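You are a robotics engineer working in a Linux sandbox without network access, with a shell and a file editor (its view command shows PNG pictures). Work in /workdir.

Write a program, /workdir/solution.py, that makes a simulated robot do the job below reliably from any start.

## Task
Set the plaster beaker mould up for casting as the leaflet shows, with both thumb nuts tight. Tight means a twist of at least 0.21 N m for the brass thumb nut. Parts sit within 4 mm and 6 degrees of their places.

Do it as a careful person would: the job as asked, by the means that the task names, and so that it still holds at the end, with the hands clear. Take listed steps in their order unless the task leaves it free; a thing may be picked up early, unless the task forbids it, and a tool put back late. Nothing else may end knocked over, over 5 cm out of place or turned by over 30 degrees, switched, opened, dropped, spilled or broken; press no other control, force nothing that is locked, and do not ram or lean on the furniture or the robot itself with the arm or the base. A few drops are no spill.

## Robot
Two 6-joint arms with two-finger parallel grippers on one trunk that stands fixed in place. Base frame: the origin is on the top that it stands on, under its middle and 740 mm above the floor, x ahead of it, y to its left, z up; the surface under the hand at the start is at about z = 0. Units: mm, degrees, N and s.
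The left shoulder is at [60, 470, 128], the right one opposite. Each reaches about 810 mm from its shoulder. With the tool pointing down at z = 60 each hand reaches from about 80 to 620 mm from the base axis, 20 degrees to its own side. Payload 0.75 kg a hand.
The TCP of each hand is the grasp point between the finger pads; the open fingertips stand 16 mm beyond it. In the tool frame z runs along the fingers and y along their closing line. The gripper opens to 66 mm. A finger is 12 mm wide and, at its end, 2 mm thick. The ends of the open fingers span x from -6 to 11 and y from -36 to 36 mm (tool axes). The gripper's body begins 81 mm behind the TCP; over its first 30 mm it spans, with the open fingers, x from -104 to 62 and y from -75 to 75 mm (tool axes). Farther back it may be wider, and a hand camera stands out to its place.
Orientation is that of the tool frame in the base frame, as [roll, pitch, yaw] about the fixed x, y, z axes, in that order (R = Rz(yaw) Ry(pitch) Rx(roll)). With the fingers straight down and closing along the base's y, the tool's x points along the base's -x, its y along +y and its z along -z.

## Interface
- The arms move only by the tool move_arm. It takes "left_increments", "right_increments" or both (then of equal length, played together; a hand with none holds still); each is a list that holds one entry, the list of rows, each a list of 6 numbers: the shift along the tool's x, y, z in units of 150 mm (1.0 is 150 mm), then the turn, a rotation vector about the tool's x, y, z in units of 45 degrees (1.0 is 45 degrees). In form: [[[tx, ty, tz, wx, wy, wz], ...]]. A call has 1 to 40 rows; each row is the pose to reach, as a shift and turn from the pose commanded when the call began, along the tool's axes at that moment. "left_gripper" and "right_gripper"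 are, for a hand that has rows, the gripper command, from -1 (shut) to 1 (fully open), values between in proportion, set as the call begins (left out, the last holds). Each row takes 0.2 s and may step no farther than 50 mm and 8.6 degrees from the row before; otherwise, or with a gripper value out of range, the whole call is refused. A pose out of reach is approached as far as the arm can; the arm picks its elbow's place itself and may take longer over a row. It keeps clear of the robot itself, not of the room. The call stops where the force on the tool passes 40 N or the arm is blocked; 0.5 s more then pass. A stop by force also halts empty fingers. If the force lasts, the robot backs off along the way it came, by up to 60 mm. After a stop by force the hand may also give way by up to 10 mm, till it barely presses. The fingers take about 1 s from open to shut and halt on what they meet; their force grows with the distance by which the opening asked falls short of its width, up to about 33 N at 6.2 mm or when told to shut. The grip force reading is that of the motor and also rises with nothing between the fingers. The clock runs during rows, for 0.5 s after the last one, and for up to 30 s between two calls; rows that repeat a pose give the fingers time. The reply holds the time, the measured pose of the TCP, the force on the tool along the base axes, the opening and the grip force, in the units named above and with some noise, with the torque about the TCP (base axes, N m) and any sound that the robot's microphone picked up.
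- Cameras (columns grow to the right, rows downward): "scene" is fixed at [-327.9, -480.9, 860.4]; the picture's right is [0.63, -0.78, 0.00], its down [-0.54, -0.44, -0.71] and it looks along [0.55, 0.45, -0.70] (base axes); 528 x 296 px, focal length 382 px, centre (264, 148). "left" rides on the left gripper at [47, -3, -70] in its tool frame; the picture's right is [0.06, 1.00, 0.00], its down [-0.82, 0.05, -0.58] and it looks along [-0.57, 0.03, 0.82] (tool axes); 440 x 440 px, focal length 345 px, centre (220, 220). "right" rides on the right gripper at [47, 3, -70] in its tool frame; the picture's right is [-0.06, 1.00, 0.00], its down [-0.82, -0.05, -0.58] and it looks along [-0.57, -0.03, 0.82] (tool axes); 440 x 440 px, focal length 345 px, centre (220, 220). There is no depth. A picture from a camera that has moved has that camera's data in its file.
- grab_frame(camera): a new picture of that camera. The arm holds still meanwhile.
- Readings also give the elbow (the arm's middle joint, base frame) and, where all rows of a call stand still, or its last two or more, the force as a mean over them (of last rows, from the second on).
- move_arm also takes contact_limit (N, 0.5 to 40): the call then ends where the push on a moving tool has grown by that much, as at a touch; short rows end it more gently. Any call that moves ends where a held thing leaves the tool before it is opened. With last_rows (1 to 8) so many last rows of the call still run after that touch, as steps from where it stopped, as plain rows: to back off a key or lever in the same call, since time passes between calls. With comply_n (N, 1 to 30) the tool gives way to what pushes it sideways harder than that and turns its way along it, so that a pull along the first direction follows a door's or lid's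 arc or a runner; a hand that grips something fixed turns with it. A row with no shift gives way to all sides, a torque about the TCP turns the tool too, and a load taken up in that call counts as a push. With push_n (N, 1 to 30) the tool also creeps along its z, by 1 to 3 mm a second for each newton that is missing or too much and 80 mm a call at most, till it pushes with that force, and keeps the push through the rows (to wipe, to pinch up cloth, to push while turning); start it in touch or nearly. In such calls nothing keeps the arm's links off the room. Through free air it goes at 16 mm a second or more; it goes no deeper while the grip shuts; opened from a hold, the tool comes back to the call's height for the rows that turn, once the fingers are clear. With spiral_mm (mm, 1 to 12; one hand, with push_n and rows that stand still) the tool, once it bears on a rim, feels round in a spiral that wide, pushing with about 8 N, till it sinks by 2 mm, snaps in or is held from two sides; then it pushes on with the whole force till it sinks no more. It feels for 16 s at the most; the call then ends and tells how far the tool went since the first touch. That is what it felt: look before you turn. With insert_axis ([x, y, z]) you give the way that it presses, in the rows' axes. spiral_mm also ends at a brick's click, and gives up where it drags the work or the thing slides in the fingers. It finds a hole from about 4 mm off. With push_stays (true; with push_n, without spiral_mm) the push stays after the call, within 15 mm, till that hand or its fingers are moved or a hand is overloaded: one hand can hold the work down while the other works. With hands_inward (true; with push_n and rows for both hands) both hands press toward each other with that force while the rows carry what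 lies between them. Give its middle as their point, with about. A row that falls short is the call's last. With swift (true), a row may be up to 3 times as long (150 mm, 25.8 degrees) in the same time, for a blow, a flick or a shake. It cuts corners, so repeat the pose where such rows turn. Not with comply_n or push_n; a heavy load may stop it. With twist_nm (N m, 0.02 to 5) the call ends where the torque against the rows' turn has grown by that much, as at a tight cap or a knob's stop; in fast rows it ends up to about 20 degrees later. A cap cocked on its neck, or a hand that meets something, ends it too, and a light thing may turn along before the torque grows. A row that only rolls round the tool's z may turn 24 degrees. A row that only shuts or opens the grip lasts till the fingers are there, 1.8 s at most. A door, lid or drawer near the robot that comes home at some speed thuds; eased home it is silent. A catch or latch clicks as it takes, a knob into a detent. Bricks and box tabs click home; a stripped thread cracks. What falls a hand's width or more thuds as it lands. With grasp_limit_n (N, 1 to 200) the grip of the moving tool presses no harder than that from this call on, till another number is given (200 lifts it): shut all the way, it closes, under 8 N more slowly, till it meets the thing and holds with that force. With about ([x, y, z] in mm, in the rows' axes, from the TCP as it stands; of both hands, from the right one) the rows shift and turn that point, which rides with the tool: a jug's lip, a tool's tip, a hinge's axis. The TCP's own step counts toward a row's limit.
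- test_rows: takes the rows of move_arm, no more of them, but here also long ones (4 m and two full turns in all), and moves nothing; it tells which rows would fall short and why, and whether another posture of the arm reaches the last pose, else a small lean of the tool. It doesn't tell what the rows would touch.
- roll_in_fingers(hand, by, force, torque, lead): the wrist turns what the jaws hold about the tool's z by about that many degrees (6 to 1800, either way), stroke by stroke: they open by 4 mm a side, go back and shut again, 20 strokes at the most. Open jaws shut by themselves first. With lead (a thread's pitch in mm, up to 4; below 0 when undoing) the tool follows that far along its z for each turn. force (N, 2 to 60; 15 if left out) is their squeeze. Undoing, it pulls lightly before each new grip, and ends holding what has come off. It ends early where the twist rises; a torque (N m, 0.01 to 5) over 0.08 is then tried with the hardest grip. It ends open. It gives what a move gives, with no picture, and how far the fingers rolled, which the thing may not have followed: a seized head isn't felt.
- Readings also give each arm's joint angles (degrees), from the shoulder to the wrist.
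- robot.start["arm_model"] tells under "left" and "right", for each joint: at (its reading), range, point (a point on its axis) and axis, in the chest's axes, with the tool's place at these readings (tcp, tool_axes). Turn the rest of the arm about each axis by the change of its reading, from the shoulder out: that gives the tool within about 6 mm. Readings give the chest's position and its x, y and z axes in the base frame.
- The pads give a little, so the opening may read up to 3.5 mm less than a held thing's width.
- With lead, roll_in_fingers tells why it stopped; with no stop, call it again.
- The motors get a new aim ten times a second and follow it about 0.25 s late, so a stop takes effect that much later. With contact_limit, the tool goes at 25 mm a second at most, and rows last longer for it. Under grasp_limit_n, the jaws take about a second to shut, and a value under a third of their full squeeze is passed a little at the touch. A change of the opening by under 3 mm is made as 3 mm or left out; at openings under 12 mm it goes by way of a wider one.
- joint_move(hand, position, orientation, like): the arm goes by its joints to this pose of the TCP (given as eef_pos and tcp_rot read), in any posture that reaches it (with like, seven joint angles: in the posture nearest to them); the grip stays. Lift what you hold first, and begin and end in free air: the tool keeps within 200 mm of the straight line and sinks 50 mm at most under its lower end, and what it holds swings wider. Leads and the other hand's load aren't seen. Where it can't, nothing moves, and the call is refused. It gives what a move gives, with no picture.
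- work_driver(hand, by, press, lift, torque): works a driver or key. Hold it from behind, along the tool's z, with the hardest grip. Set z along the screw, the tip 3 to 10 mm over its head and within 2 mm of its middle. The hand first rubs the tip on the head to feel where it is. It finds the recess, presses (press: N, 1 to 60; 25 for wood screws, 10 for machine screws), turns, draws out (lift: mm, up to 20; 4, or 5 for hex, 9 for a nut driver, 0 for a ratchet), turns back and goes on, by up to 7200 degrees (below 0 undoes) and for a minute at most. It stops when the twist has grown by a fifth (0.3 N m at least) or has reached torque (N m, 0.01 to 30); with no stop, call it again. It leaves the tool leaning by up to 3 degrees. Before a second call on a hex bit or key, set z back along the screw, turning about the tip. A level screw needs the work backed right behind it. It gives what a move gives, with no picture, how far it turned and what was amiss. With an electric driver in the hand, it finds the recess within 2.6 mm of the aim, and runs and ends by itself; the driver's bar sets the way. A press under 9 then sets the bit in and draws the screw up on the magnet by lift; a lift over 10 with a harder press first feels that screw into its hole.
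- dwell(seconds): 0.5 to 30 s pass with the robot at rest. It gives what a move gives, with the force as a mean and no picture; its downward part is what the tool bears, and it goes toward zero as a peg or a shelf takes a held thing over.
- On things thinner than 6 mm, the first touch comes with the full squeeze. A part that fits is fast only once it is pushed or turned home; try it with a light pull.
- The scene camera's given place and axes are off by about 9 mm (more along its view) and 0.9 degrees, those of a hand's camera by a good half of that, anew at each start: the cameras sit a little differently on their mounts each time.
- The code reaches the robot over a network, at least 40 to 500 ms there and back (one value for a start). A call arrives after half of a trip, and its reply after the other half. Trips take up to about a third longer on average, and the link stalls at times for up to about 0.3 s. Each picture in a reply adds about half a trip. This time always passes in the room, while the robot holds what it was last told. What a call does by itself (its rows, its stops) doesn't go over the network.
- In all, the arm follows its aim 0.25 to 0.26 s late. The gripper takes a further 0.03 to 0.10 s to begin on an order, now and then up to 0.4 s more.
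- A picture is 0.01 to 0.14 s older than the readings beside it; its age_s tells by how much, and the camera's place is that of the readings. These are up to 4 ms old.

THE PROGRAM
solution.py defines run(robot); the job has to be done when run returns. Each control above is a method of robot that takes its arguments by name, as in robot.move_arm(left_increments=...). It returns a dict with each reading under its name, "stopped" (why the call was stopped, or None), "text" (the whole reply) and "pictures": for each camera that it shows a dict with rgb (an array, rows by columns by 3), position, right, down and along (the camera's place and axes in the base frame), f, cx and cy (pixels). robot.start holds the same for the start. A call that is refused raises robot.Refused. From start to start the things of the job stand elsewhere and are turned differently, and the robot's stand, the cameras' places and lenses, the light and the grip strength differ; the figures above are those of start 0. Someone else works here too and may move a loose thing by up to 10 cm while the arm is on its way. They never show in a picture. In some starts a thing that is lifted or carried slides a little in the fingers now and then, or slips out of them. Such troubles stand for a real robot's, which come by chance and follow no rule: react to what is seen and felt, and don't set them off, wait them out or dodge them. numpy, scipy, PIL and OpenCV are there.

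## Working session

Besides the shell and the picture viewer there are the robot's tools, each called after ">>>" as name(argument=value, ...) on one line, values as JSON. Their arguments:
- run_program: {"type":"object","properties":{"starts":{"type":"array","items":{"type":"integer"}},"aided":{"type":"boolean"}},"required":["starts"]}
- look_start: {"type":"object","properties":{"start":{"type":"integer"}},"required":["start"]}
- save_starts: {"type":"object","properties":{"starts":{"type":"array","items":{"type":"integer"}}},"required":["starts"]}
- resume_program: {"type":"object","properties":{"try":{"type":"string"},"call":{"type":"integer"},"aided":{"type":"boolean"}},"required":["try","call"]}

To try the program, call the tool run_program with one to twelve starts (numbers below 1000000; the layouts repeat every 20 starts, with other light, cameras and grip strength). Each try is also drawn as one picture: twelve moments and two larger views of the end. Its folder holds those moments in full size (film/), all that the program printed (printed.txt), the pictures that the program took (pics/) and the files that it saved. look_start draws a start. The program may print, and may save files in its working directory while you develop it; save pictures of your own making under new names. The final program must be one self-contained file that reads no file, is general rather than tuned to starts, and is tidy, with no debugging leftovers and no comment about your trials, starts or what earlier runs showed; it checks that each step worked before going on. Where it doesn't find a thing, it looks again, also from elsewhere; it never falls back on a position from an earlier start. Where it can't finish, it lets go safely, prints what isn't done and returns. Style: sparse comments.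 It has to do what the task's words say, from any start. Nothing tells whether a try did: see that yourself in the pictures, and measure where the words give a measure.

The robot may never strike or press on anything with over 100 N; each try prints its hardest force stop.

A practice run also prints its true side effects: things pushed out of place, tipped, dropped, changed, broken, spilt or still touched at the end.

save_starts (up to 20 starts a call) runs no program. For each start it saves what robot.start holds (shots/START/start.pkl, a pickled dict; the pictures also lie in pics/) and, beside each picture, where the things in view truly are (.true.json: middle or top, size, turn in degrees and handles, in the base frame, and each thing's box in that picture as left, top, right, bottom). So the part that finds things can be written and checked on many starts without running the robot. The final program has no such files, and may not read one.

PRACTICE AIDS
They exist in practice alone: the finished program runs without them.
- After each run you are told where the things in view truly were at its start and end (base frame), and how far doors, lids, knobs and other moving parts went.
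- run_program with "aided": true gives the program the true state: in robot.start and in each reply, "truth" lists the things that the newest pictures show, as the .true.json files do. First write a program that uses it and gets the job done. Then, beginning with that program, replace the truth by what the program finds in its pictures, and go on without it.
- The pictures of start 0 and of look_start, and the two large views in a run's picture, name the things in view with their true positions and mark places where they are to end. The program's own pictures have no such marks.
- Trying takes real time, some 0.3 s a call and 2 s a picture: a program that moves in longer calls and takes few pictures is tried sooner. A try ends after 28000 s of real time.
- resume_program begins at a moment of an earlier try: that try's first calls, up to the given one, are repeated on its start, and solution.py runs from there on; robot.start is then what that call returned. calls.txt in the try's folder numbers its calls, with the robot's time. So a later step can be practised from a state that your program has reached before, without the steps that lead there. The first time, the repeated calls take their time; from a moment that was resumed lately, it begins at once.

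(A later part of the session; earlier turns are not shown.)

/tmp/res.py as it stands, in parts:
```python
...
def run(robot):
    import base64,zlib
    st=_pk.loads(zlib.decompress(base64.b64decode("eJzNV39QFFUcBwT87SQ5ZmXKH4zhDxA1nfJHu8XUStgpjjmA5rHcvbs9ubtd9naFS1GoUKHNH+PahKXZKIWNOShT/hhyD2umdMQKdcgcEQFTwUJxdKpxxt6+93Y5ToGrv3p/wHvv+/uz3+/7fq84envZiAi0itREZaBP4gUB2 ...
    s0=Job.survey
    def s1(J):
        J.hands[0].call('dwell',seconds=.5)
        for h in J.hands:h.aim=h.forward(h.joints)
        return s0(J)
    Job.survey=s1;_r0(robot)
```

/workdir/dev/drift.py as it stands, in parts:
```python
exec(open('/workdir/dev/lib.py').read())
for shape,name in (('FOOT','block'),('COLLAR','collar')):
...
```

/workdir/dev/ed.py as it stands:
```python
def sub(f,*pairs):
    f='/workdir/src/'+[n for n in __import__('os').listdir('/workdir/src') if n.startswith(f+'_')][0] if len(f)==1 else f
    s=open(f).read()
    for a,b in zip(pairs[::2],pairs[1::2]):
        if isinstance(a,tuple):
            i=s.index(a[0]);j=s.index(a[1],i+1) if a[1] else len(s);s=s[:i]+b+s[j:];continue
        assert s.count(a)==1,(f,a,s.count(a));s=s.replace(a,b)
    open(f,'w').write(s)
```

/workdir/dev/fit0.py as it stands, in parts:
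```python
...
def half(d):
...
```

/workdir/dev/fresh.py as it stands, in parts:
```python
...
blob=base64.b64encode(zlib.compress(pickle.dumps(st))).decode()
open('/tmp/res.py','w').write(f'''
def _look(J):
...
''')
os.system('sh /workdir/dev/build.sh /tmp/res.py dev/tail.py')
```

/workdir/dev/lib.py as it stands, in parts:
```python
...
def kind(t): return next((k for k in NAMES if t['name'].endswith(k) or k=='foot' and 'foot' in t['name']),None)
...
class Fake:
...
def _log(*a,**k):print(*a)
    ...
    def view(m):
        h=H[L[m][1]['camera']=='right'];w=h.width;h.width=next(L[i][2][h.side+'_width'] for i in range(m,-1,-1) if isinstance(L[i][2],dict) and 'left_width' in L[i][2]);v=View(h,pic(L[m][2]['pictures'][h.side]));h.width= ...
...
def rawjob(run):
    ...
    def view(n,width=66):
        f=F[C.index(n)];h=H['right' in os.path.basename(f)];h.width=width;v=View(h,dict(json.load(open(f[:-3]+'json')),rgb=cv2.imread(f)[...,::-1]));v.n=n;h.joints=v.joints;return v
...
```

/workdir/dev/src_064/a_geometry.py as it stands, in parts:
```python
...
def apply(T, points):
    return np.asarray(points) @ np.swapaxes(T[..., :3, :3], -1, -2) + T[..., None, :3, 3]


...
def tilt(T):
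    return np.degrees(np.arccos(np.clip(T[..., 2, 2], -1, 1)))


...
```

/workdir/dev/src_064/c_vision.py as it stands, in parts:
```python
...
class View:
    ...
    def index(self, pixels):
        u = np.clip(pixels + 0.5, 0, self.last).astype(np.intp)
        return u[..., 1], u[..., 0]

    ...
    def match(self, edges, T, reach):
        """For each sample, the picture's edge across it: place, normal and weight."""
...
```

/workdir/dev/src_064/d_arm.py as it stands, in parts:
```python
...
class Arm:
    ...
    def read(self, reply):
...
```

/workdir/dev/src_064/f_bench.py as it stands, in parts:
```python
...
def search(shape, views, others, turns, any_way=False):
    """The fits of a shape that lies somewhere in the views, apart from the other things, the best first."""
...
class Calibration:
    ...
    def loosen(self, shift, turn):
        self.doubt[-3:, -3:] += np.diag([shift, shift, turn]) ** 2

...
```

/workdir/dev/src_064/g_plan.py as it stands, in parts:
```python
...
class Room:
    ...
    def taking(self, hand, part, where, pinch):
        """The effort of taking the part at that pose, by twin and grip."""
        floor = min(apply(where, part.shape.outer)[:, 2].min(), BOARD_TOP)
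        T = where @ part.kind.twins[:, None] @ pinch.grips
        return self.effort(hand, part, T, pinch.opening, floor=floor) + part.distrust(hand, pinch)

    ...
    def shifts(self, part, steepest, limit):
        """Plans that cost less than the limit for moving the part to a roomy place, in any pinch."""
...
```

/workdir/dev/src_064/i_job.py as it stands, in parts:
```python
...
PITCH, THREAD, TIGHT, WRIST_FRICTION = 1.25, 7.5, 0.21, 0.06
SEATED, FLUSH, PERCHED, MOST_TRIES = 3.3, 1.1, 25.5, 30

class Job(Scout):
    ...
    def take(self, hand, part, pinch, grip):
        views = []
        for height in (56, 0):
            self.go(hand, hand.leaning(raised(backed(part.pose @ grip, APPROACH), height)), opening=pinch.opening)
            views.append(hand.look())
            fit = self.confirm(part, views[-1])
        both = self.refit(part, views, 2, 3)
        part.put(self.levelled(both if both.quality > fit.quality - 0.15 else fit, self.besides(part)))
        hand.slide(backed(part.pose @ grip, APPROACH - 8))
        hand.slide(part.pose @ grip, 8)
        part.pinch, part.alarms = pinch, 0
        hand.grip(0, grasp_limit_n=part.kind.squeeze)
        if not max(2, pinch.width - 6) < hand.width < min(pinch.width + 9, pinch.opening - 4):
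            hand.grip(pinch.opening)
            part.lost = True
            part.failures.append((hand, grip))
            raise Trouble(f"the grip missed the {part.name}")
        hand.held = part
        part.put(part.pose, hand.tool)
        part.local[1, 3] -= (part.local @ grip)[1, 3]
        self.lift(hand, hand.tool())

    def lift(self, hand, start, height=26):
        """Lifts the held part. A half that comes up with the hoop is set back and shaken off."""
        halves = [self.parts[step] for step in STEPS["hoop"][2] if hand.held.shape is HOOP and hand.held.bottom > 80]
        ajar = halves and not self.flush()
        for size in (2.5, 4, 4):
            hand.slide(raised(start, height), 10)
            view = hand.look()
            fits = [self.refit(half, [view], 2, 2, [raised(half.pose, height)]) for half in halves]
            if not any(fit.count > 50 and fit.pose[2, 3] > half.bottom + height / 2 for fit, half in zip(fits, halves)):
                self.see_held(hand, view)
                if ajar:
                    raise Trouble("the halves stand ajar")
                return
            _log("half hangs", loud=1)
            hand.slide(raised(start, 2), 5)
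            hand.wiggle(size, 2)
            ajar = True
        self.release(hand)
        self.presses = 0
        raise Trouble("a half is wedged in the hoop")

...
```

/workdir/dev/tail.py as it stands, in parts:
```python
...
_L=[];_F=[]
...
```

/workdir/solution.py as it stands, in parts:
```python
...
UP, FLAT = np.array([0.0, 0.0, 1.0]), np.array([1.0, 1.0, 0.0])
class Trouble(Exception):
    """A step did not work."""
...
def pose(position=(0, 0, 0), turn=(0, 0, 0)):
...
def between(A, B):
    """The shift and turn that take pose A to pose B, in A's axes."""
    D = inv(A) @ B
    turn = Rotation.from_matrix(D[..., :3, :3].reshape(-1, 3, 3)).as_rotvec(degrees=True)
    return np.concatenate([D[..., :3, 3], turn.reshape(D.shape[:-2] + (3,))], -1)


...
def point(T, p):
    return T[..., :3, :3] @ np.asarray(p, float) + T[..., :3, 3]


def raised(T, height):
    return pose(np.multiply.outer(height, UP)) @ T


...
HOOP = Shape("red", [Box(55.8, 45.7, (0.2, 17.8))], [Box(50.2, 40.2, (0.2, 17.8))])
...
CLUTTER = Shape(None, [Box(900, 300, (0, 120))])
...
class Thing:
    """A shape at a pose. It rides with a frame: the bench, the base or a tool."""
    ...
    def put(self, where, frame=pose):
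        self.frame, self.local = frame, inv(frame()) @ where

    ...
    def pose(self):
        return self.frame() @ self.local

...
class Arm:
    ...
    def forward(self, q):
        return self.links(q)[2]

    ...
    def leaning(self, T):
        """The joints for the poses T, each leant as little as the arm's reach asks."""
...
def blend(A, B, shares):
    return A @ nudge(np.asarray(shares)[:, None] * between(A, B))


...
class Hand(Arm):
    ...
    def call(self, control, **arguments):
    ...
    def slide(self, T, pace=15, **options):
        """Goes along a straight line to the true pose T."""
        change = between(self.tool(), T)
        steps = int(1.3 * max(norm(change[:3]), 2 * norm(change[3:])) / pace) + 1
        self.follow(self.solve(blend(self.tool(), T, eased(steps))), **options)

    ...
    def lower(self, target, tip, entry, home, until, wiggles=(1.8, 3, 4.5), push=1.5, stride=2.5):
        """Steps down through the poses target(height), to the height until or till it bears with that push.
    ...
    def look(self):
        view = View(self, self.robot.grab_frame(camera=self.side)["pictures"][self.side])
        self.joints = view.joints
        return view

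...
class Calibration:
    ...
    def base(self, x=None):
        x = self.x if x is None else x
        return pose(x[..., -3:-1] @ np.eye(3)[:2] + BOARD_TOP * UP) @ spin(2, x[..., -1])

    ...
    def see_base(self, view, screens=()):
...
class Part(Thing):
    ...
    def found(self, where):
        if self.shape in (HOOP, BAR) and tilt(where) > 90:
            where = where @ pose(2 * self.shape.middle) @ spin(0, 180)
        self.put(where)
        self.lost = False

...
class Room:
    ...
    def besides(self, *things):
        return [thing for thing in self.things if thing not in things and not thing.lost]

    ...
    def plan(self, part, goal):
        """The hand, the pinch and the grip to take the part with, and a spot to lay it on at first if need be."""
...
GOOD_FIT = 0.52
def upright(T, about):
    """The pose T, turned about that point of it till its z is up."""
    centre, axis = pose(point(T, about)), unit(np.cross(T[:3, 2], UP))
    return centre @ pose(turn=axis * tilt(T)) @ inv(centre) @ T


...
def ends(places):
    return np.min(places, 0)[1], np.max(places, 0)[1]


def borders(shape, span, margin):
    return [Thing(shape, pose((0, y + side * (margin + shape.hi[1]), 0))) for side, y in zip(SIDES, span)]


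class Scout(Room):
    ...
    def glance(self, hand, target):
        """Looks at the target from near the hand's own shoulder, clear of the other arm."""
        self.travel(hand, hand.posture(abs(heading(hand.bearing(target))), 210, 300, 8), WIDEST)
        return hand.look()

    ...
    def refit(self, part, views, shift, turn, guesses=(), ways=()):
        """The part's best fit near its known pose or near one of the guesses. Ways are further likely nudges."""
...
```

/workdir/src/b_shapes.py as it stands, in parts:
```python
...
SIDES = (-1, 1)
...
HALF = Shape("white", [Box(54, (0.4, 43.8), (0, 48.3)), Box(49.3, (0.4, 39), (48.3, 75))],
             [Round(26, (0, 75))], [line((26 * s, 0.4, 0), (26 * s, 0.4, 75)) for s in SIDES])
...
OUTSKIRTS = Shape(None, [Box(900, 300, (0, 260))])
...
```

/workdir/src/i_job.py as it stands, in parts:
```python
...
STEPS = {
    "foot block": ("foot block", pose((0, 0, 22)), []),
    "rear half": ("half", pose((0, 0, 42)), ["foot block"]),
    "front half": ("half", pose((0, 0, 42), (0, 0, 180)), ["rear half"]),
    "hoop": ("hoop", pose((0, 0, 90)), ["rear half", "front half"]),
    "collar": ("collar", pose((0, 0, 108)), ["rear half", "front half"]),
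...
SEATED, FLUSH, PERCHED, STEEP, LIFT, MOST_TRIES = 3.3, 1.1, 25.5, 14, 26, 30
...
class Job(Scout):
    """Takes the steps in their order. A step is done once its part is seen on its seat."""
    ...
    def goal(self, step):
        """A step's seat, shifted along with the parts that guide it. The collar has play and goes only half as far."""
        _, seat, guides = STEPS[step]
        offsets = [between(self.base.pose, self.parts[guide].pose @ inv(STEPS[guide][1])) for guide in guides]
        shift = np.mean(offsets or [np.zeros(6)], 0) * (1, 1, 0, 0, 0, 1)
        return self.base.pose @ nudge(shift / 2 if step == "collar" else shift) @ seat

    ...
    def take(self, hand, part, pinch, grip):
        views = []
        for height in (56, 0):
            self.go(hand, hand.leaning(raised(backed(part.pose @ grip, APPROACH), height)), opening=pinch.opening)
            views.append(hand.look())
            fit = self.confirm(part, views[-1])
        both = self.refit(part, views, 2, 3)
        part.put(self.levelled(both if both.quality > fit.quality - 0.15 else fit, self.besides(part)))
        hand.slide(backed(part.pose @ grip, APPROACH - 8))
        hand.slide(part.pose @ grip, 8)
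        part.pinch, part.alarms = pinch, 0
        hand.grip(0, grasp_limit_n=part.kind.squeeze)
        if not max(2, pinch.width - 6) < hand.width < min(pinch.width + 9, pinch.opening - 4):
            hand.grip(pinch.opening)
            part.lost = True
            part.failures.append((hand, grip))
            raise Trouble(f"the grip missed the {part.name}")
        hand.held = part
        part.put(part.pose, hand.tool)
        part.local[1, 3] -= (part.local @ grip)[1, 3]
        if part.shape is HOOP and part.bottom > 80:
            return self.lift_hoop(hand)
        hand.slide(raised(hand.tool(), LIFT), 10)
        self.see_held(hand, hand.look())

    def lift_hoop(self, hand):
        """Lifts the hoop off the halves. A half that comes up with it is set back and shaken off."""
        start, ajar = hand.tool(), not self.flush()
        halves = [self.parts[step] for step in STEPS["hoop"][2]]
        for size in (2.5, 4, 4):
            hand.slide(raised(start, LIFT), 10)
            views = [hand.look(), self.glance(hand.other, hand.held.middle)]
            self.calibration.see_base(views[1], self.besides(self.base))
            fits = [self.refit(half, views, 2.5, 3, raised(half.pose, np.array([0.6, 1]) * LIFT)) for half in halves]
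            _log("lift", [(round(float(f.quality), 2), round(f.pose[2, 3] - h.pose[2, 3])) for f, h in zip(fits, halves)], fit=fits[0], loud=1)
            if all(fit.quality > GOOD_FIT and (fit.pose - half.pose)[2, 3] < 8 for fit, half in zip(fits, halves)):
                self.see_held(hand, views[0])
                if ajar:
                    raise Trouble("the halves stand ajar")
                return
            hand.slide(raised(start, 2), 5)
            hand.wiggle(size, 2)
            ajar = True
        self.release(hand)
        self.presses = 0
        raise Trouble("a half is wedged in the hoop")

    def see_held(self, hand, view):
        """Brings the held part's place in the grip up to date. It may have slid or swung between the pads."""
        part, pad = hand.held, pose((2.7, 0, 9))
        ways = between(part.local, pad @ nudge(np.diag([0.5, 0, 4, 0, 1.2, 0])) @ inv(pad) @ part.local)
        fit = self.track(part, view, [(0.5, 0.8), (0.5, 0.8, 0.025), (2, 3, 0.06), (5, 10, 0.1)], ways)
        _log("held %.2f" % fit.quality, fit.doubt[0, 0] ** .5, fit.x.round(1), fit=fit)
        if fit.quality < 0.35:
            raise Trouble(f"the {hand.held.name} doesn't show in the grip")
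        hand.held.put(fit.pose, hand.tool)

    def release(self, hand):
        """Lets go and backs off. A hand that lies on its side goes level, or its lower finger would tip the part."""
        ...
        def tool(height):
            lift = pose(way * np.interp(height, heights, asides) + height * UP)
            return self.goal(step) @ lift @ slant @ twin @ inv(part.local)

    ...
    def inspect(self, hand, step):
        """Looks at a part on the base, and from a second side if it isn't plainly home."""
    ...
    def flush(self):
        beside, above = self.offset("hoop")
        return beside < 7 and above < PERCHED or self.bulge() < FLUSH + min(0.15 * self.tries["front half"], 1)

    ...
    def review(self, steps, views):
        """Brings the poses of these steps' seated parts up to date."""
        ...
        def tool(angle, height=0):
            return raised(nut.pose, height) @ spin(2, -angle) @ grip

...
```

View /workdir/v/a.png

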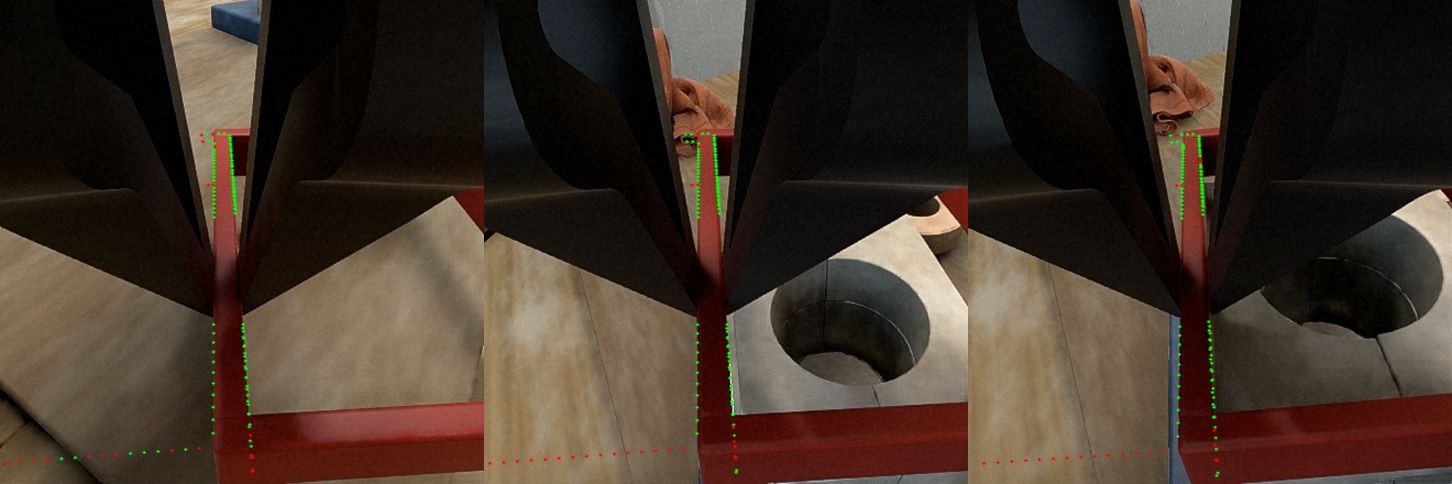

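```bash
cd /workdir && python3 - <<'E'
import glob,re
n=0
for f in sorted(glob.glob('runs/0[3-6]*/log.txt')):
    if int(f[5:8])<31 or '268' in f:continue
    L=open(f).read().split('\n');on=False;o=[]
    for l in L:
        if 'DONE front' in l:on=True
        if 'DONE hoop' in l:on=False
        if not on:continue
        m=re.search(r'(low|saw \S+) \[\s*(\S+)\s+(\S+)\s*\]',l)
        if m and m[1]=='low' and float(m[3])>10:o.append('LOW%.0f'%float(m[3]));n+=1;k=0
        elif m and o and m[1]!='low':
            k+=1
            if k%2==0:o.append('%.0f'%float(m[3])+('b'+l.split('bulge ')[1] if k==2 and 'bulge' in l else ''))
        elif '!' in l or 'hangs' in l or 'UNDO' in l:o.append(l.split(' ',1)[1][:14])
    if any(x.startswith('LOW') and int(x[3:])>24 for x in o) or any(re.match(r'(2[6-9]|[34]\d)b',x) for x in o):print(f[5:-8],' '.join(o)[:230])
print(n)
E
```

```text
031_start36 LOW24 26b0.4 30 LOW22 21b0.1 21 16 11 8 2
031_start42 LOW26 26b0.2 22 15 11 3
031_start46 LOW25 25b0.5 21 15 12 6 3
031_start58 LOW22 29b0.2 34 LOW24 25b4.8 27 UNDO front hal 2 UNDO rear half ! no grip take ! the half is  ! the half is  ! the half is  ! there is no  ! there is no  ! the half is  ! the half is  ! the half is  ! the half is  ! the grip mis !
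037_start68 LOW28 29b0.7 LOW19 19b0.8 20 13 7 6 2
037_start70 LOW26 25b1.1 24 17 12 8 4 3
037_start72 LOW27 30b0.3 30 28 21 13 4 2
037_start74 LOW27 26b0.4 21 15 9 3
037_start77 LOW24 26b0.5 26 17 8 2
037_start78 LOW28 29b1.5 ! the halves s 1 UNDO front hal LOW18 20b0.2 21 10 6 3
039_start107 ! a place is o LOW20 29b0.5 LOW21 20b0.4 20 10 2
041_start122 LOW23 26b0.2 25 17 11 4 2
041_start128 LOW27 27b1.0 24 16 8 7 3
058_start223 LOW20 27b0.2 24 15 10 3
39
```

```bash
cd /workdir && cp dev/src_064/i_job.py src/i_job.py && python3 - <<'E'
exec(open('/workdir/dev/ed.py').read())
sub('i',('''    def lift(self''','''    def see_held'''),'''    def lift_hoop(self, hand):
        """Lifts the hoop off the halves. A half that comes up with it is set back and rocked loose."""
        hoop, start, ajar = hand.held, hand.tool(), not self.flush()
        halves = [self.parts[step] for step in STEPS["hoop"][2]]
        poses = blend(start, upright(hoop.pose, HOOP.middle) @ inv(hoop.local), [0, 0.6, 1, 1.2, 1])
        for T, flatter in zip(poses, [*poses[1:], start]):
            hand.slide(hand.tool(hand.leaning(raised(T, LIFT))), 10)
            views = [hand.look(), self.glance(hand.other, hoop.middle)]
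            self.calibration.see_base(views[1], self.besides(self.base))
            motions = [hand.tool() @ inv(start), pose(LIFT * UP), pose(0.6 * LIFT * UP)]
            fits = [self.refit(half, views, 2.5, 3, motions @ half.pose) for half in halves]
            _log("lift", [(round(float(f.quality), 2), *between(h.pose, f.pose).round().astype(int).tolist()) for f, h in zip(fits, halves)], fit=fits[0], loud=1)
            if all(fit.quality > GOOD_FIT and (fit.pose - half.pose)[2, 3] < 8 for fit, half in zip(fits, halves)):
                self.see_held(hand, views[0])
                if ajar:
                    raise Trouble("the halves stand ajar")
                return
            T = hand.tool(hand.leaning(flatter))
            hand.slide(raised(T, 16), 8)
            hand.lower(lambda height: raised(T, height), np.zeros(3), 8, -20, -10, wiggles=[4], push=3)
            ajar = True
        self.release(hand)
        self.presses = 0
        raise Trouble("a half is wedged in the hoop")

''',
'''        self.lift(hand, hand.tool())
''','''        if part.shape is HOOP and part.bottom > 80:
            return self.lift_hoop(hand)
        hand.slide(raised(hand.tool(), LIFT), 10)
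        self.see_held(hand, hand.look())
''',
'''SEATED, FLUSH, PERCHED, MOST_TRIES = 3.3, 1.1, 25.5, 30''','''SEATED, FLUSH, PERCHED, LIFT, MOST_TRIES = 3.3, 1.1, 25.5, 26, 30''')
E
cat > /tmp/mk.py <<'E'
exec(open('/workdir/dev/lib.py').read())
J=rawjob('064_start268')
for k in list(STEPS)[:3]:J.parts[k].put(J.goal(k),J.base.frame)
for n in (104,135):v=J.view(n);J.calibration.see_base(v,J.besides(J.base))
J.review(['rear half','front half'],[v]);J.parts['hoop'].put(raised(J.goal('hoop'),20))
nm=lambda s:[k for k,v in globals().items() if v is s][0]
st=J.hands[0].robot.start;st=dict(st,pictures={k:{a:b for a,b in p.items() if a!='rgb'} for k,p in st['pictures'].items()},text='')
pickle.dump(dict(start=st,x=J.calibration.x,doubt=J.calibration.doubt,bal=[h.balance for h in J.hands],level=J.level,span=J.span,parts={k:p.pose for k,p in J.parts.items()},things=[(nm(t.shape),t.pose) for t in J.things[1:] if not isinstance(t,Part)]),open('/workdir/dev/s268.pkl','wb'))
E
python3 /tmp/mk.py
cat > dev/quick.py <<'E'
# usage: quick.py STATE.pkl 'code run with J' -> solution.py for resume_program, state from offline (rawjob); first 3 steps done
import sys,base64,zlib,os
blob=base64.b64encode(zlib.compress(open(sys.argv[1],'rb').read())).decode()
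open('/tmp/res.py','w').write(f'''
import base64,zlib,pickle
_Q=pickle.loads(zlib.decompress(base64.b64decode("{blob}")))
def _look(J):
    J.hands[0].call('dwell',seconds=.5)
    for h,b in zip(J.hands,_Q['bal']):h.aim=h.forward(h.joints);h.balance=b
    J.calibration.x[:]=_Q['x'];J.calibration.doubt=_Q['doubt'];J.level=_Q['level'];J.span=_Q['span'];J.clutter=borders(CLUTTER,ends(J.level),110)
    J.things=[J.base]+[Thing(globals()[s],T) for s,T in _Q['things']]+list(J.parts.values())
    for k,p in J.parts.items():p.found(_Q['parts'][k])
    for k in list(STEPS)[:3]:J.done.add(k);J.parts[k].put(J.parts[k].pose,J.base.frame)
    J.parts['hoop'].lost=True
    exec({sys.argv[2]!r},dict(globals(),J=J))
Job.look_round=_look
Job.pending=lambda J:[s for s in list(STEPS)[:4] if s not in J.done]
MOST_TRIES=14
_r0=run
def run(robot):
    robot.start=_Q['start'];_L[0]=('start',{{}},dict(_Q['start'],resumed=list(_L[0][2].get('pictures') or ())));_r0(robot)
''')
os.system('sh /workdir/dev/build.sh /tmp/res.py dev/tail.py')
E
cat > /tmp/t1.txt <<'E'
p=J.parts['hoop'];J.inspect(J.hands[1],'hoop');h,pi,g,s=J.plan(p,J.goal('hoop'));_log(h.side,point(inv(J.goal('hoop'))@p.pose@g,(2.7,0,11)).round(),loud=1)
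J.take(h,p,pi,g)
raise Trouble('free')
E
python3 dev/quick.py dev/s268.pkl "$(cat /tmp/t1.txt)"
```

```text
review rear half 0.89 231 [-0.1  0.1  0.  -0.2 -0.5 -1.2]
review front half 0.87 260 [-0.3 -0.1  0.   0.4  0.7 -1. ]
```

>>> resume_program(try="064_start268", call=169)

```text
start 268: the program ran to its end; ended at 388 s after 48 calls; force stops 0; side effects: none; picture: runs/069_start268/film.png
truly, at the start (base frame, mm): mould clamp base middle [321.0, 50.0, 101.0], turned -112.0 degrees; plaster foot block middle [467.0, 331.0, 29.0], turned 88.0 degrees; plaster mould half middle [358.0, 283.0, 50.0], turned 99.0 degrees; plaster mould half middle [225.0, 286.0, 50.0], turned 84.0 degrees; mould hoop middle [495.0, -313.0, 21.0], turned 127.0 degrees; plaster pouring collar middle [475.0, 150.0, 28.0], turned -90.0 degrees; wooden clamp bar middle [304.0, -260.0, 18.0], turned -35.0 degrees; slip funnel middle [498.0, -51.0, 39.0], turned 76.0 degrees; brass thumb nut middle [502.0, 66.0, 21.0], turned -118.0 degrees; brass thumb nut middle [392.0, -405.0, 13.0], turned 57.0 degrees; mould board middle [375.0, -25.0, 6.0], turned -90.0 degrees; wooden funnel ring middle [465.0, -200.0, 24.0], turned -90.0 degrees; mould leaflet middle [641.0, 237.0, 133.0], turned -90.0 degrees; orange t-shirt middle [359.0, 521.0, 35.0], its own corners (two of the hem, then the upper outer ends) [[279.0, 526.0, 2.0], [356.0, 545.0, 2.0], [376.0, 421.0, 1.0], [299.0, 593.0, 3.0]], the middle of its top edge [452.0, 469.0, 2.0], 18% lying open
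truly, at the end (base frame, mm): mould clamp base middle [321.0, 50.0, 101.0], turned -112.0 degrees; plaster foot block middle [321.0, 51.0, 51.0], turned 68.0 degrees; plaster mould half middle [301.0, 61.0, 91.0], turned 66.0 degrees; plaster mould half middle [341.0, 42.0, 91.0], turned -115.0 degrees; mould hoop middle [422.0, 286.0, 21.0], turned 0.0 degrees; plaster pouring collar middle [475.0, 150.0, 28.0], turned -90.0 degrees; wooden clamp bar middle [304.0, -260.0, 18.0], turned -35.0 degrees; slip funnel middle [498.0, -51.0, 39.0], turned 76.0 degrees; brass thumb nut middle [502.0, 66.0, 21.0], turned -118.0 degrees; brass thumb nut middle [392.0, -405.0, 13.0], turned 57.0 degrees; orange t-shirt middle [359.0, 521.0, 35.0], its own corners (two of the hem, then the upper outer ends) [[279.0, 526.0, 2.0], [356.0, 545.0, 2.0], [376.0, 421.0, 1.0], [299.0, 593.0, 3.0]], the middle of its top edge [452.0, 469.0, 2.0], 18% lying open; wooden funnel ring middle [465.0, -200.0, 24.0], turned -90.0 degrees
<7 left [ -3. -37.  48.]><22 lift [(0.9, -1, -1, 19, -1, 0, 1), (0.89, 2, 1, 0, 0, -1, 0)]><38 lift [(0.83, 0, 0, -2, 0, 0, -2), (0.8, 1, 0, -2, -1, 0, -4)]><38 >Stopped: the halves stand ajar.
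Not done: hoop.
```

```bash
cd /workdir; cat > /tmp/t1.txt <<'E'
p=J.parts['hoop'];J.inspect(J.hands[1],'hoop');H=J.hands;J.hands=H[1:];h,pi,g,s=J.plan(p,J.goal('hoop'));J.hands=H;_log(h.side,point(inv(J.goal('hoop'))@p.pose@g,(2.7,0,11)).round(),loud=1)
J.take(h,p,pi,g)
raise Trouble('free')
E
python3 dev/quick.py dev/s268.pkl "$(cat /tmp/t1.txt)"
```

```text
(no output)
```

>>> resume_program(try="064_start268", call=169)

```text
start 268: the program ran to its end; ended at 429 s after 83 calls; force stops 0; side effects: none; picture: runs/070_start268/film.png
truly, at the start (base frame, mm): mould clamp base middle [321.0, 50.0, 101.0], turned -112.0 degrees; plaster foot block middle [467.0, 331.0, 29.0], turned 88.0 degrees; plaster mould half middle [358.0, 283.0, 50.0], turned 99.0 degrees; plaster mould half middle [225.0, 286.0, 50.0], turned 84.0 degrees; mould hoop middle [495.0, -313.0, 21.0], turned 127.0 degrees; plaster pouring collar middle [475.0, 150.0, 28.0], turned -90.0 degrees; wooden clamp bar middle [304.0, -260.0, 18.0], turned -35.0 degrees; slip funnel middle [498.0, -51.0, 39.0], turned 76.0 degrees; brass thumb nut middle [502.0, 66.0, 21.0], turned -118.0 degrees; brass thumb nut middle [392.0, -405.0, 13.0], turned 57.0 degrees; mould board middle [375.0, -25.0, 6.0], turned -90.0 degrees; wooden funnel ring middle [465.0, -200.0, 24.0], turned -90.0 degrees; mould leaflet middle [641.0, 237.0, 133.0], turned -90.0 degrees; orange t-shirt middle [359.0, 521.0, 35.0], its own corners (two of the hem, then the upper outer ends) [[279.0, 526.0, 2.0], [356.0, 545.0, 2.0], [376.0, 421.0, 1.0], [299.0, 593.0, 3.0]], the middle of its top edge [452.0, 469.0, 2.0], 18% lying open
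truly, at the end (base frame, mm): mould clamp base middle [321.0, 50.0, 101.0], turned -112.0 degrees; plaster foot block middle [321.0, 51.0, 50.0], turned 68.0 degrees; plaster mould half middle [297.0, 63.0, 91.0], turned 65.0 degrees; plaster mould half middle [341.0, 43.0, 91.0], turned -114.0 degrees; mould hoop middle [326.0, 52.0, 132.0], turned 66.0 degrees; plaster pouring collar middle [475.0, 150.0, 28.0], turned -90.0 degrees; wooden clamp bar middle [304.0, -260.0, 18.0], turned -35.0 degrees; slip funnel middle [498.0, -51.0, 39.0], turned 76.0 degrees; brass thumb nut middle [502.0, 66.0, 21.0], turned -118.0 degrees; brass thumb nut middle [392.0, -405.0, 13.0], turned 57.0 degrees; orange t-shirt middle [359.0, 521.0, 35.0], its own corners (two of the hem, then the upper outer ends) [[279.0, 526.0, 2.0], [356.0, 545.0, 2.0], [376.0, 421.0, 1.0], [299.0, 593.0, 3.0]], the middle of its top edge [452.0, 469.0, 2.0], 18% lying open; wooden funnel ring middle [465.0, -200.0, 24.0], turned -90.0 degrees
<7 right [ 17. -37.  50.]><21 lift [(0.88, 2, -1, 18, 0, -1, 0), (0.86, 0, 1, 0, 0, 0, 0)]><34 lift [(0.87, 0, 4, 21, 4, -1, -1), (0.9, 1, 1, -1, 0, 0, -2)]><46 lift [(0.89, -1, 14, 22, 10, 1, -1), (0.89, 1, 3, -1, 0, 0, -2)]><58 lift [(0.88, -2, 17, 22, 14, 1, -1), (0.9, 1, 3, 0, 0, 1, -2)]><69 lift [(0.86, -2, 14, 19, 11, 1, -1), (0.83, 1, 3, 0, 0, 0, -2)]><81 >Stopped: a half is wedged in the hoop.
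Not done: hoop.
```

```bash
cd /workdir && python3 dev/quick.py dev/s268.pkl pass
```

```text
(no output)
```

>>> resume_program(try="064_start268", call=169)

```text
start 268: the program ran to its end; ended at 1010 s after 395 calls; force stops 0; side effects: none; picture: runs/071_start268/film.png
truly, at the start (base frame, mm): mould clamp base middle [321.0, 50.0, 101.0], turned -112.0 degrees; plaster foot block middle [467.0, 331.0, 29.0], turned 88.0 degrees; plaster mould half middle [358.0, 283.0, 50.0], turned 99.0 degrees; plaster mould half middle [225.0, 286.0, 50.0], turned 84.0 degrees; mould hoop middle [495.0, -313.0, 21.0], turned 127.0 degrees; plaster pouring collar middle [475.0, 150.0, 28.0], turned -90.0 degrees; wooden clamp bar middle [304.0, -260.0, 18.0], turned -35.0 degrees; slip funnel middle [498.0, -51.0, 39.0], turned 76.0 degrees; brass thumb nut middle [502.0, 66.0, 21.0], turned -118.0 degrees; brass thumb nut middle [392.0, -405.0, 13.0], turned 57.0 degrees; mould board middle [375.0, -25.0, 6.0], turned -90.0 degrees; wooden funnel ring middle [465.0, -200.0, 24.0], turned -90.0 degrees; mould leaflet middle [641.0, 237.0, 133.0], turned -90.0 degrees; orange t-shirt middle [359.0, 521.0, 35.0], its own corners (two of the hem, then the upper outer ends) [[279.0, 526.0, 2.0], [356.0, 545.0, 2.0], [376.0, 421.0, 1.0], [299.0, 593.0, 3.0]], the middle of its top edge [452.0, 469.0, 2.0], 18% lying open
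truly, at the end (base frame, mm): mould clamp base middle [321.0, 50.0, 101.0], turned -112.0 degrees; plaster foot block middle [322.0, 50.0, 50.0], turned 68.0 degrees; plaster mould half middle [302.0, 59.0, 91.0], turned 68.0 degrees; plaster mould half middle [343.0, 43.0, 91.0], turned -112.0 degrees; mould hoop middle [322.0, 50.0, 112.0], turned -111.0 degrees; plaster pouring collar middle [475.0, 150.0, 28.0], turned -90.0 degrees; wooden clamp bar middle [304.0, -260.0, 18.0], turned -35.0 degrees; slip funnel middle [498.0, -51.0, 39.0], turned 76.0 degrees; brass thumb nut middle [502.0, 66.0, 21.0], turned -118.0 degrees; brass thumb nut middle [392.0, -405.0, 13.0], turned 57.0 degrees; orange t-shirt middle [359.0, 521.0, 35.0], its own corners (two of the hem, then the upper outer ends) [[279.0, 526.0, 2.0], [356.0, 545.0, 2.0], [376.0, 421.0, 1.0], [299.0, 593.0, 3.0]], the middle of its top edge [452.0, 469.0, 2.0], 18% lying open; wooden funnel ring middle [465.0, -200.0, 24.0], turned -90.0 degrees
<26 lift [(0.91, -1, 0, 20, 0, 0, 0), (0.91, 1, 0, -1, 0, -1, 0)]><38 lift [(0.82, -1, 13, 21, 10, 0, -1), (0.87, 0, 2, -1, 0, 0, 0)]><51 lift [(0.51, 1, -1, 25, -2, -2, -2), (0.93, 0, 2, -2, 0, 0, -1)]><68 lift [(0.5, 3, -2, 14, -3, -3, -1), (0.93, 0, 0, -1, 0, 0, -1)]><81 lift [(0.54, -1, 2, -2, 0, 0, 1), (0.9, 0, 0, -1, 0, 0, -2)]><81 ! the halves stand ajar><106 found [418 288  21] 0><111 UNDO rear half><159 found [285 303  35] 90><159 UNDO front half><195 found [278 304  50] 0>rear@227 p4 l1 s5|fron@257 p1 l1 s1|hoop@395 p1 l1 s12|The mould is set up.
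```

```bash
cd /workdir && python3 - <<'E'
exec(open('/workdir/dev/ed.py').read())
sub('i','all(fit.quality > GOOD_FIT and (fit.pose','all(fit.quality > 0.65 and (fit.pose')
E
cat > /tmp/t1.txt <<'E'
p=J.parts['hoop'];J.inspect(J.hands[1],'hoop');pi=p.kind.pinches[0]
C=np.array([(53*x,43*y,15) for x in SIDES for y in SIDES]);c=C[np.argsort(apply(p.pose,C)[:,2])[1]]
G=p.kind.twins[:,None]@pi.grips;d=norm(point(G,(2.7,0,11))-c,axis=-1)
K=np.array([J.taking(h,p,p.pose,pi)+pi.costs+0.6*d for h in J.hands]);i=np.unravel_index(K.argmin(),K.shape);h=J.hands[i[0]];g=G[i[1:]]
_log(h.side,point(inv(J.goal('hoop'))@p.pose@g,(2.7,0,11)).round(),round(K.min()),round(d[i[1:]]),loud=1)
J.take(h,p,pi,g)
raise Trouble('free')
E
python3 dev/quick.py dev/s268.pkl "$(cat /tmp/t1.txt)"
```

```text
(no output)
```

>>> resume_program(try="064_start268", call=169)

```text
start 268: the program ran to its end; ended at 445 s after 88 calls; force stops 0; side effects: none; picture: runs/072_start268/film.png
truly, at the start (base frame, mm): mould clamp base middle [321.0, 50.0, 101.0], turned -112.0 degrees; plaster foot block middle [467.0, 331.0, 29.0], turned 88.0 degrees; plaster mould half middle [358.0, 283.0, 50.0], turned 99.0 degrees; plaster mould half middle [225.0, 286.0, 50.0], turned 84.0 degrees; mould hoop middle [495.0, -313.0, 21.0], turned 127.0 degrees; plaster pouring collar middle [475.0, 150.0, 28.0], turned -90.0 degrees; wooden clamp bar middle [304.0, -260.0, 18.0], turned -35.0 degrees; slip funnel middle [498.0, -51.0, 39.0], turned 76.0 degrees; brass thumb nut middle [502.0, 66.0, 21.0], turned -118.0 degrees; brass thumb nut middle [392.0, -405.0, 13.0], turned 57.0 degrees; mould board middle [375.0, -25.0, 6.0], turned -90.0 degrees; wooden funnel ring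 middle [465.0, -200.0, 24.0], turned -90.0 degrees; mould leaflet middle [641.0, 237.0, 133.0], turned -90.0 degrees; orange t-shirt middle [359.0, 521.0, 35.0], its own corners (two of the hem, then the upper outer ends) [[279.0, 526.0, 2.0], [356.0, 545.0, 2.0], [376.0, 421.0, 1.0], [299.0, 593.0, 3.0]], the middle of its top edge [452.0, 469.0, 2.0], 18% lying open
truly, at the end (base frame, mm): mould clamp base middle [321.0, 50.0, 101.0], turned -112.0 degrees; plaster foot block middle [321.0, 51.0, 50.0], turned 68.0 degrees; plaster mould half middle [286.0, 64.0, 91.0], turned 66.0 degrees; plaster mould half middle [329.0, 44.0, 105.0], turned -111.0 degrees; mould hoop middle [313.0, 50.0, 134.0], turned 68.0 degrees; plaster pouring collar middle [475.0, 150.0, 28.0], turned -90.0 degrees; wooden clamp bar middle [304.0, -260.0, 18.0], turned -35.0 degrees; slip funnel middle [498.0, -51.0, 39.0], turned 76.0 degrees; brass thumb nut middle [502.0, 66.0, 21.0], turned -118.0 degrees; brass thumb nut middle [392.0, -405.0, 13.0], turned 57.0 degrees; orange t-shirt middle [359.0, 521.0, 35.0], its own corners (two of the hem, then the upper outer ends) [[279.0, 526.0, 2.0], [356.0, 545.0, 2.0], [376.0, 421.0, 1.0], [299.0, 593.0, 3.0]], the middle of its top edge [452.0, 469.0, 2.0], 18% lying open; wooden funnel ring middle [465.0, -200.0, 24.0], turned -90.0 degrees
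<7 left [51. 28. 36.] 25 19><23 lift [(0.86, 2, -1, 20, -1, -2, 1), (0.88, 0, 2, -1, 1, 0, -1)]><36 lift [(0.84, 2, 6, 23, 6, 0, 3), (0.87, -1, 1, -1, 0, 0, -1)]><50 lift [(0.67, -10, 18, 24, 14, 8, 0), (0.97, 0, 1, -2, 0, 0, -1)]><62 lift [(0.65, -11, 16, 27, 13, 9, 1), (0.94, -1, 1, -2, 1, 0, 0)]><78 lift [(0.75, 1, -3, 27, -1, 1, 0), (0.91, 1, 2, 0, 0, -1, -1)]><85 >Stopped: a half is wedged in the hoop.
Not done: hoop.
```

```bash
cd /workdir; cat > /tmp/e.py <<'E'
exec(open('/workdir/dev/lib.py').read())
J=rawjob('064_start268')
for k in list(STEPS)[:3]:J.parts[k].put(J.goal(k),J.base.frame)
hoop,rear,front,foot=[J.parts[k] for k in('hoop','rear half','front half','foot block')];hoop.lost=True
def VV(*n):return [J.view(k) for k in n]
def show(F,t):print(t,[(point(f.pose,f.shape.middle).round().astype(int).tolist(),round(tilt(f.pose)),round(f.quality,2),len(f.views)) for f in F[:5]],flush=True)
for v in VV(197,199):J.calibration.loosen(1,.5);J.calibration.see_base(v,J.besides(J.base))
F=search(HOOP,VV(205,207,209),J.besides(),hoop.kind.turns,True);hoop.found(F[0].pose);rear.lost=True
O=J.besides()+borders(OUTSKIRTS,J.span,170);print(J.span)
show(search(HALF,VV(*[c for c in J.calls if 215<c<246]),O,rear.kind.turns,True),'bench')
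rear.found(search(HALF,VV(205,207,209),O,rear.kind.turns,True)[0].pose)
for lost in (0,1):
    hoop.lost=lost
    try:h,pi,g,s=J.plan(rear,J.goal('rear half'));print(h.side,rear.kind.pinches.index(pi),tilt(s))
    except Trouble as e:print(e)
hoop.lost=0
print([(round(c.min()),h.side,s[:3,3].round(),tilt(s)) for c,h,p,s in J.shifts(hoop,4,np.inf) if s is not None])
E
python3 /tmp/e.py
```

```text
(np.float64(-401.06407380939464), np.float64(334.7461405285015))
bench [([418, 280, 34], 90, 0.95, 3), ([419, 279, 34], 91, 0.89, 3), ([419, 253, 34], 90, 0.66, 3), ([419, 253, 34], 90, 0.66, 3), ([419, 279, 34], 91, 0.63, 3)]
no grip takes the half to its place
left 2 25.999999999999996
[(30, 'left', array([253., 273.,  12.]), np.float64(8.537736462515939e-07)), (30, 'left', array([253., 276.,  12.]), np.float64(8.537736462515939e-07)), (30, 'left', array([253., 273.,  12.]), np.float64(0.0)), (30, 'left', array([253., 276.,  12.]), np.float64(0.0)), (30, 'left', array([252., 274.,  12.]), np.float64(8.537736462515939e-07)), (30, 'left', array([252., 274.,  12.]), np.float64(8.537736462515939e-07)), (30, 'left', array([252., 274.,  12.]), np.float64(8.537736462515939e-07)), (30, 'left', array([252., 274.,  12.]), np.float64(8.537736462515939e-07)), (30, 'left', array([253., 273.,  12.]), np.float64(0.0)), (30, 'left', array([252., 274.,  12.]), np.float64(0.0)), (31, 'left', array([253., 276.,  12.]), np.float64(0.0)), (31, 'left', array([253., 276.,  12.]), np.float64(0.0)), (31, 'left', array([252., 274.,  12.]), np.float64(0.0)), (31, 'left', array([252., 274.,  12.]), np.float64(0.0)), (32, 'left', array([253., 273.,  12.]), np.float64(0.0)), (32, 'left', array([252., 274.,  12.]), np.float64(8.537736462515939e-07)), (32, 'left', array([252., 274.,  12.]), np.float64(0.0)),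 (32, 'left', array([252., 274.,  12.]), np.float64(8.537736462515939e-07)), (32, 'left', array([253., 273.,  12.]), np.float64(8.537736462515939e-07)), (32, 'left', array([253., 273.,  12.]), np.float64(8.537736462515939e-07)), (32, 'left', array([252., 274.,  12.]), np.float64(8.537736462515939e-07)), (32, 'left', array([253., 273.,  12.]), np.float64(8.537736462515939e-07))]
```

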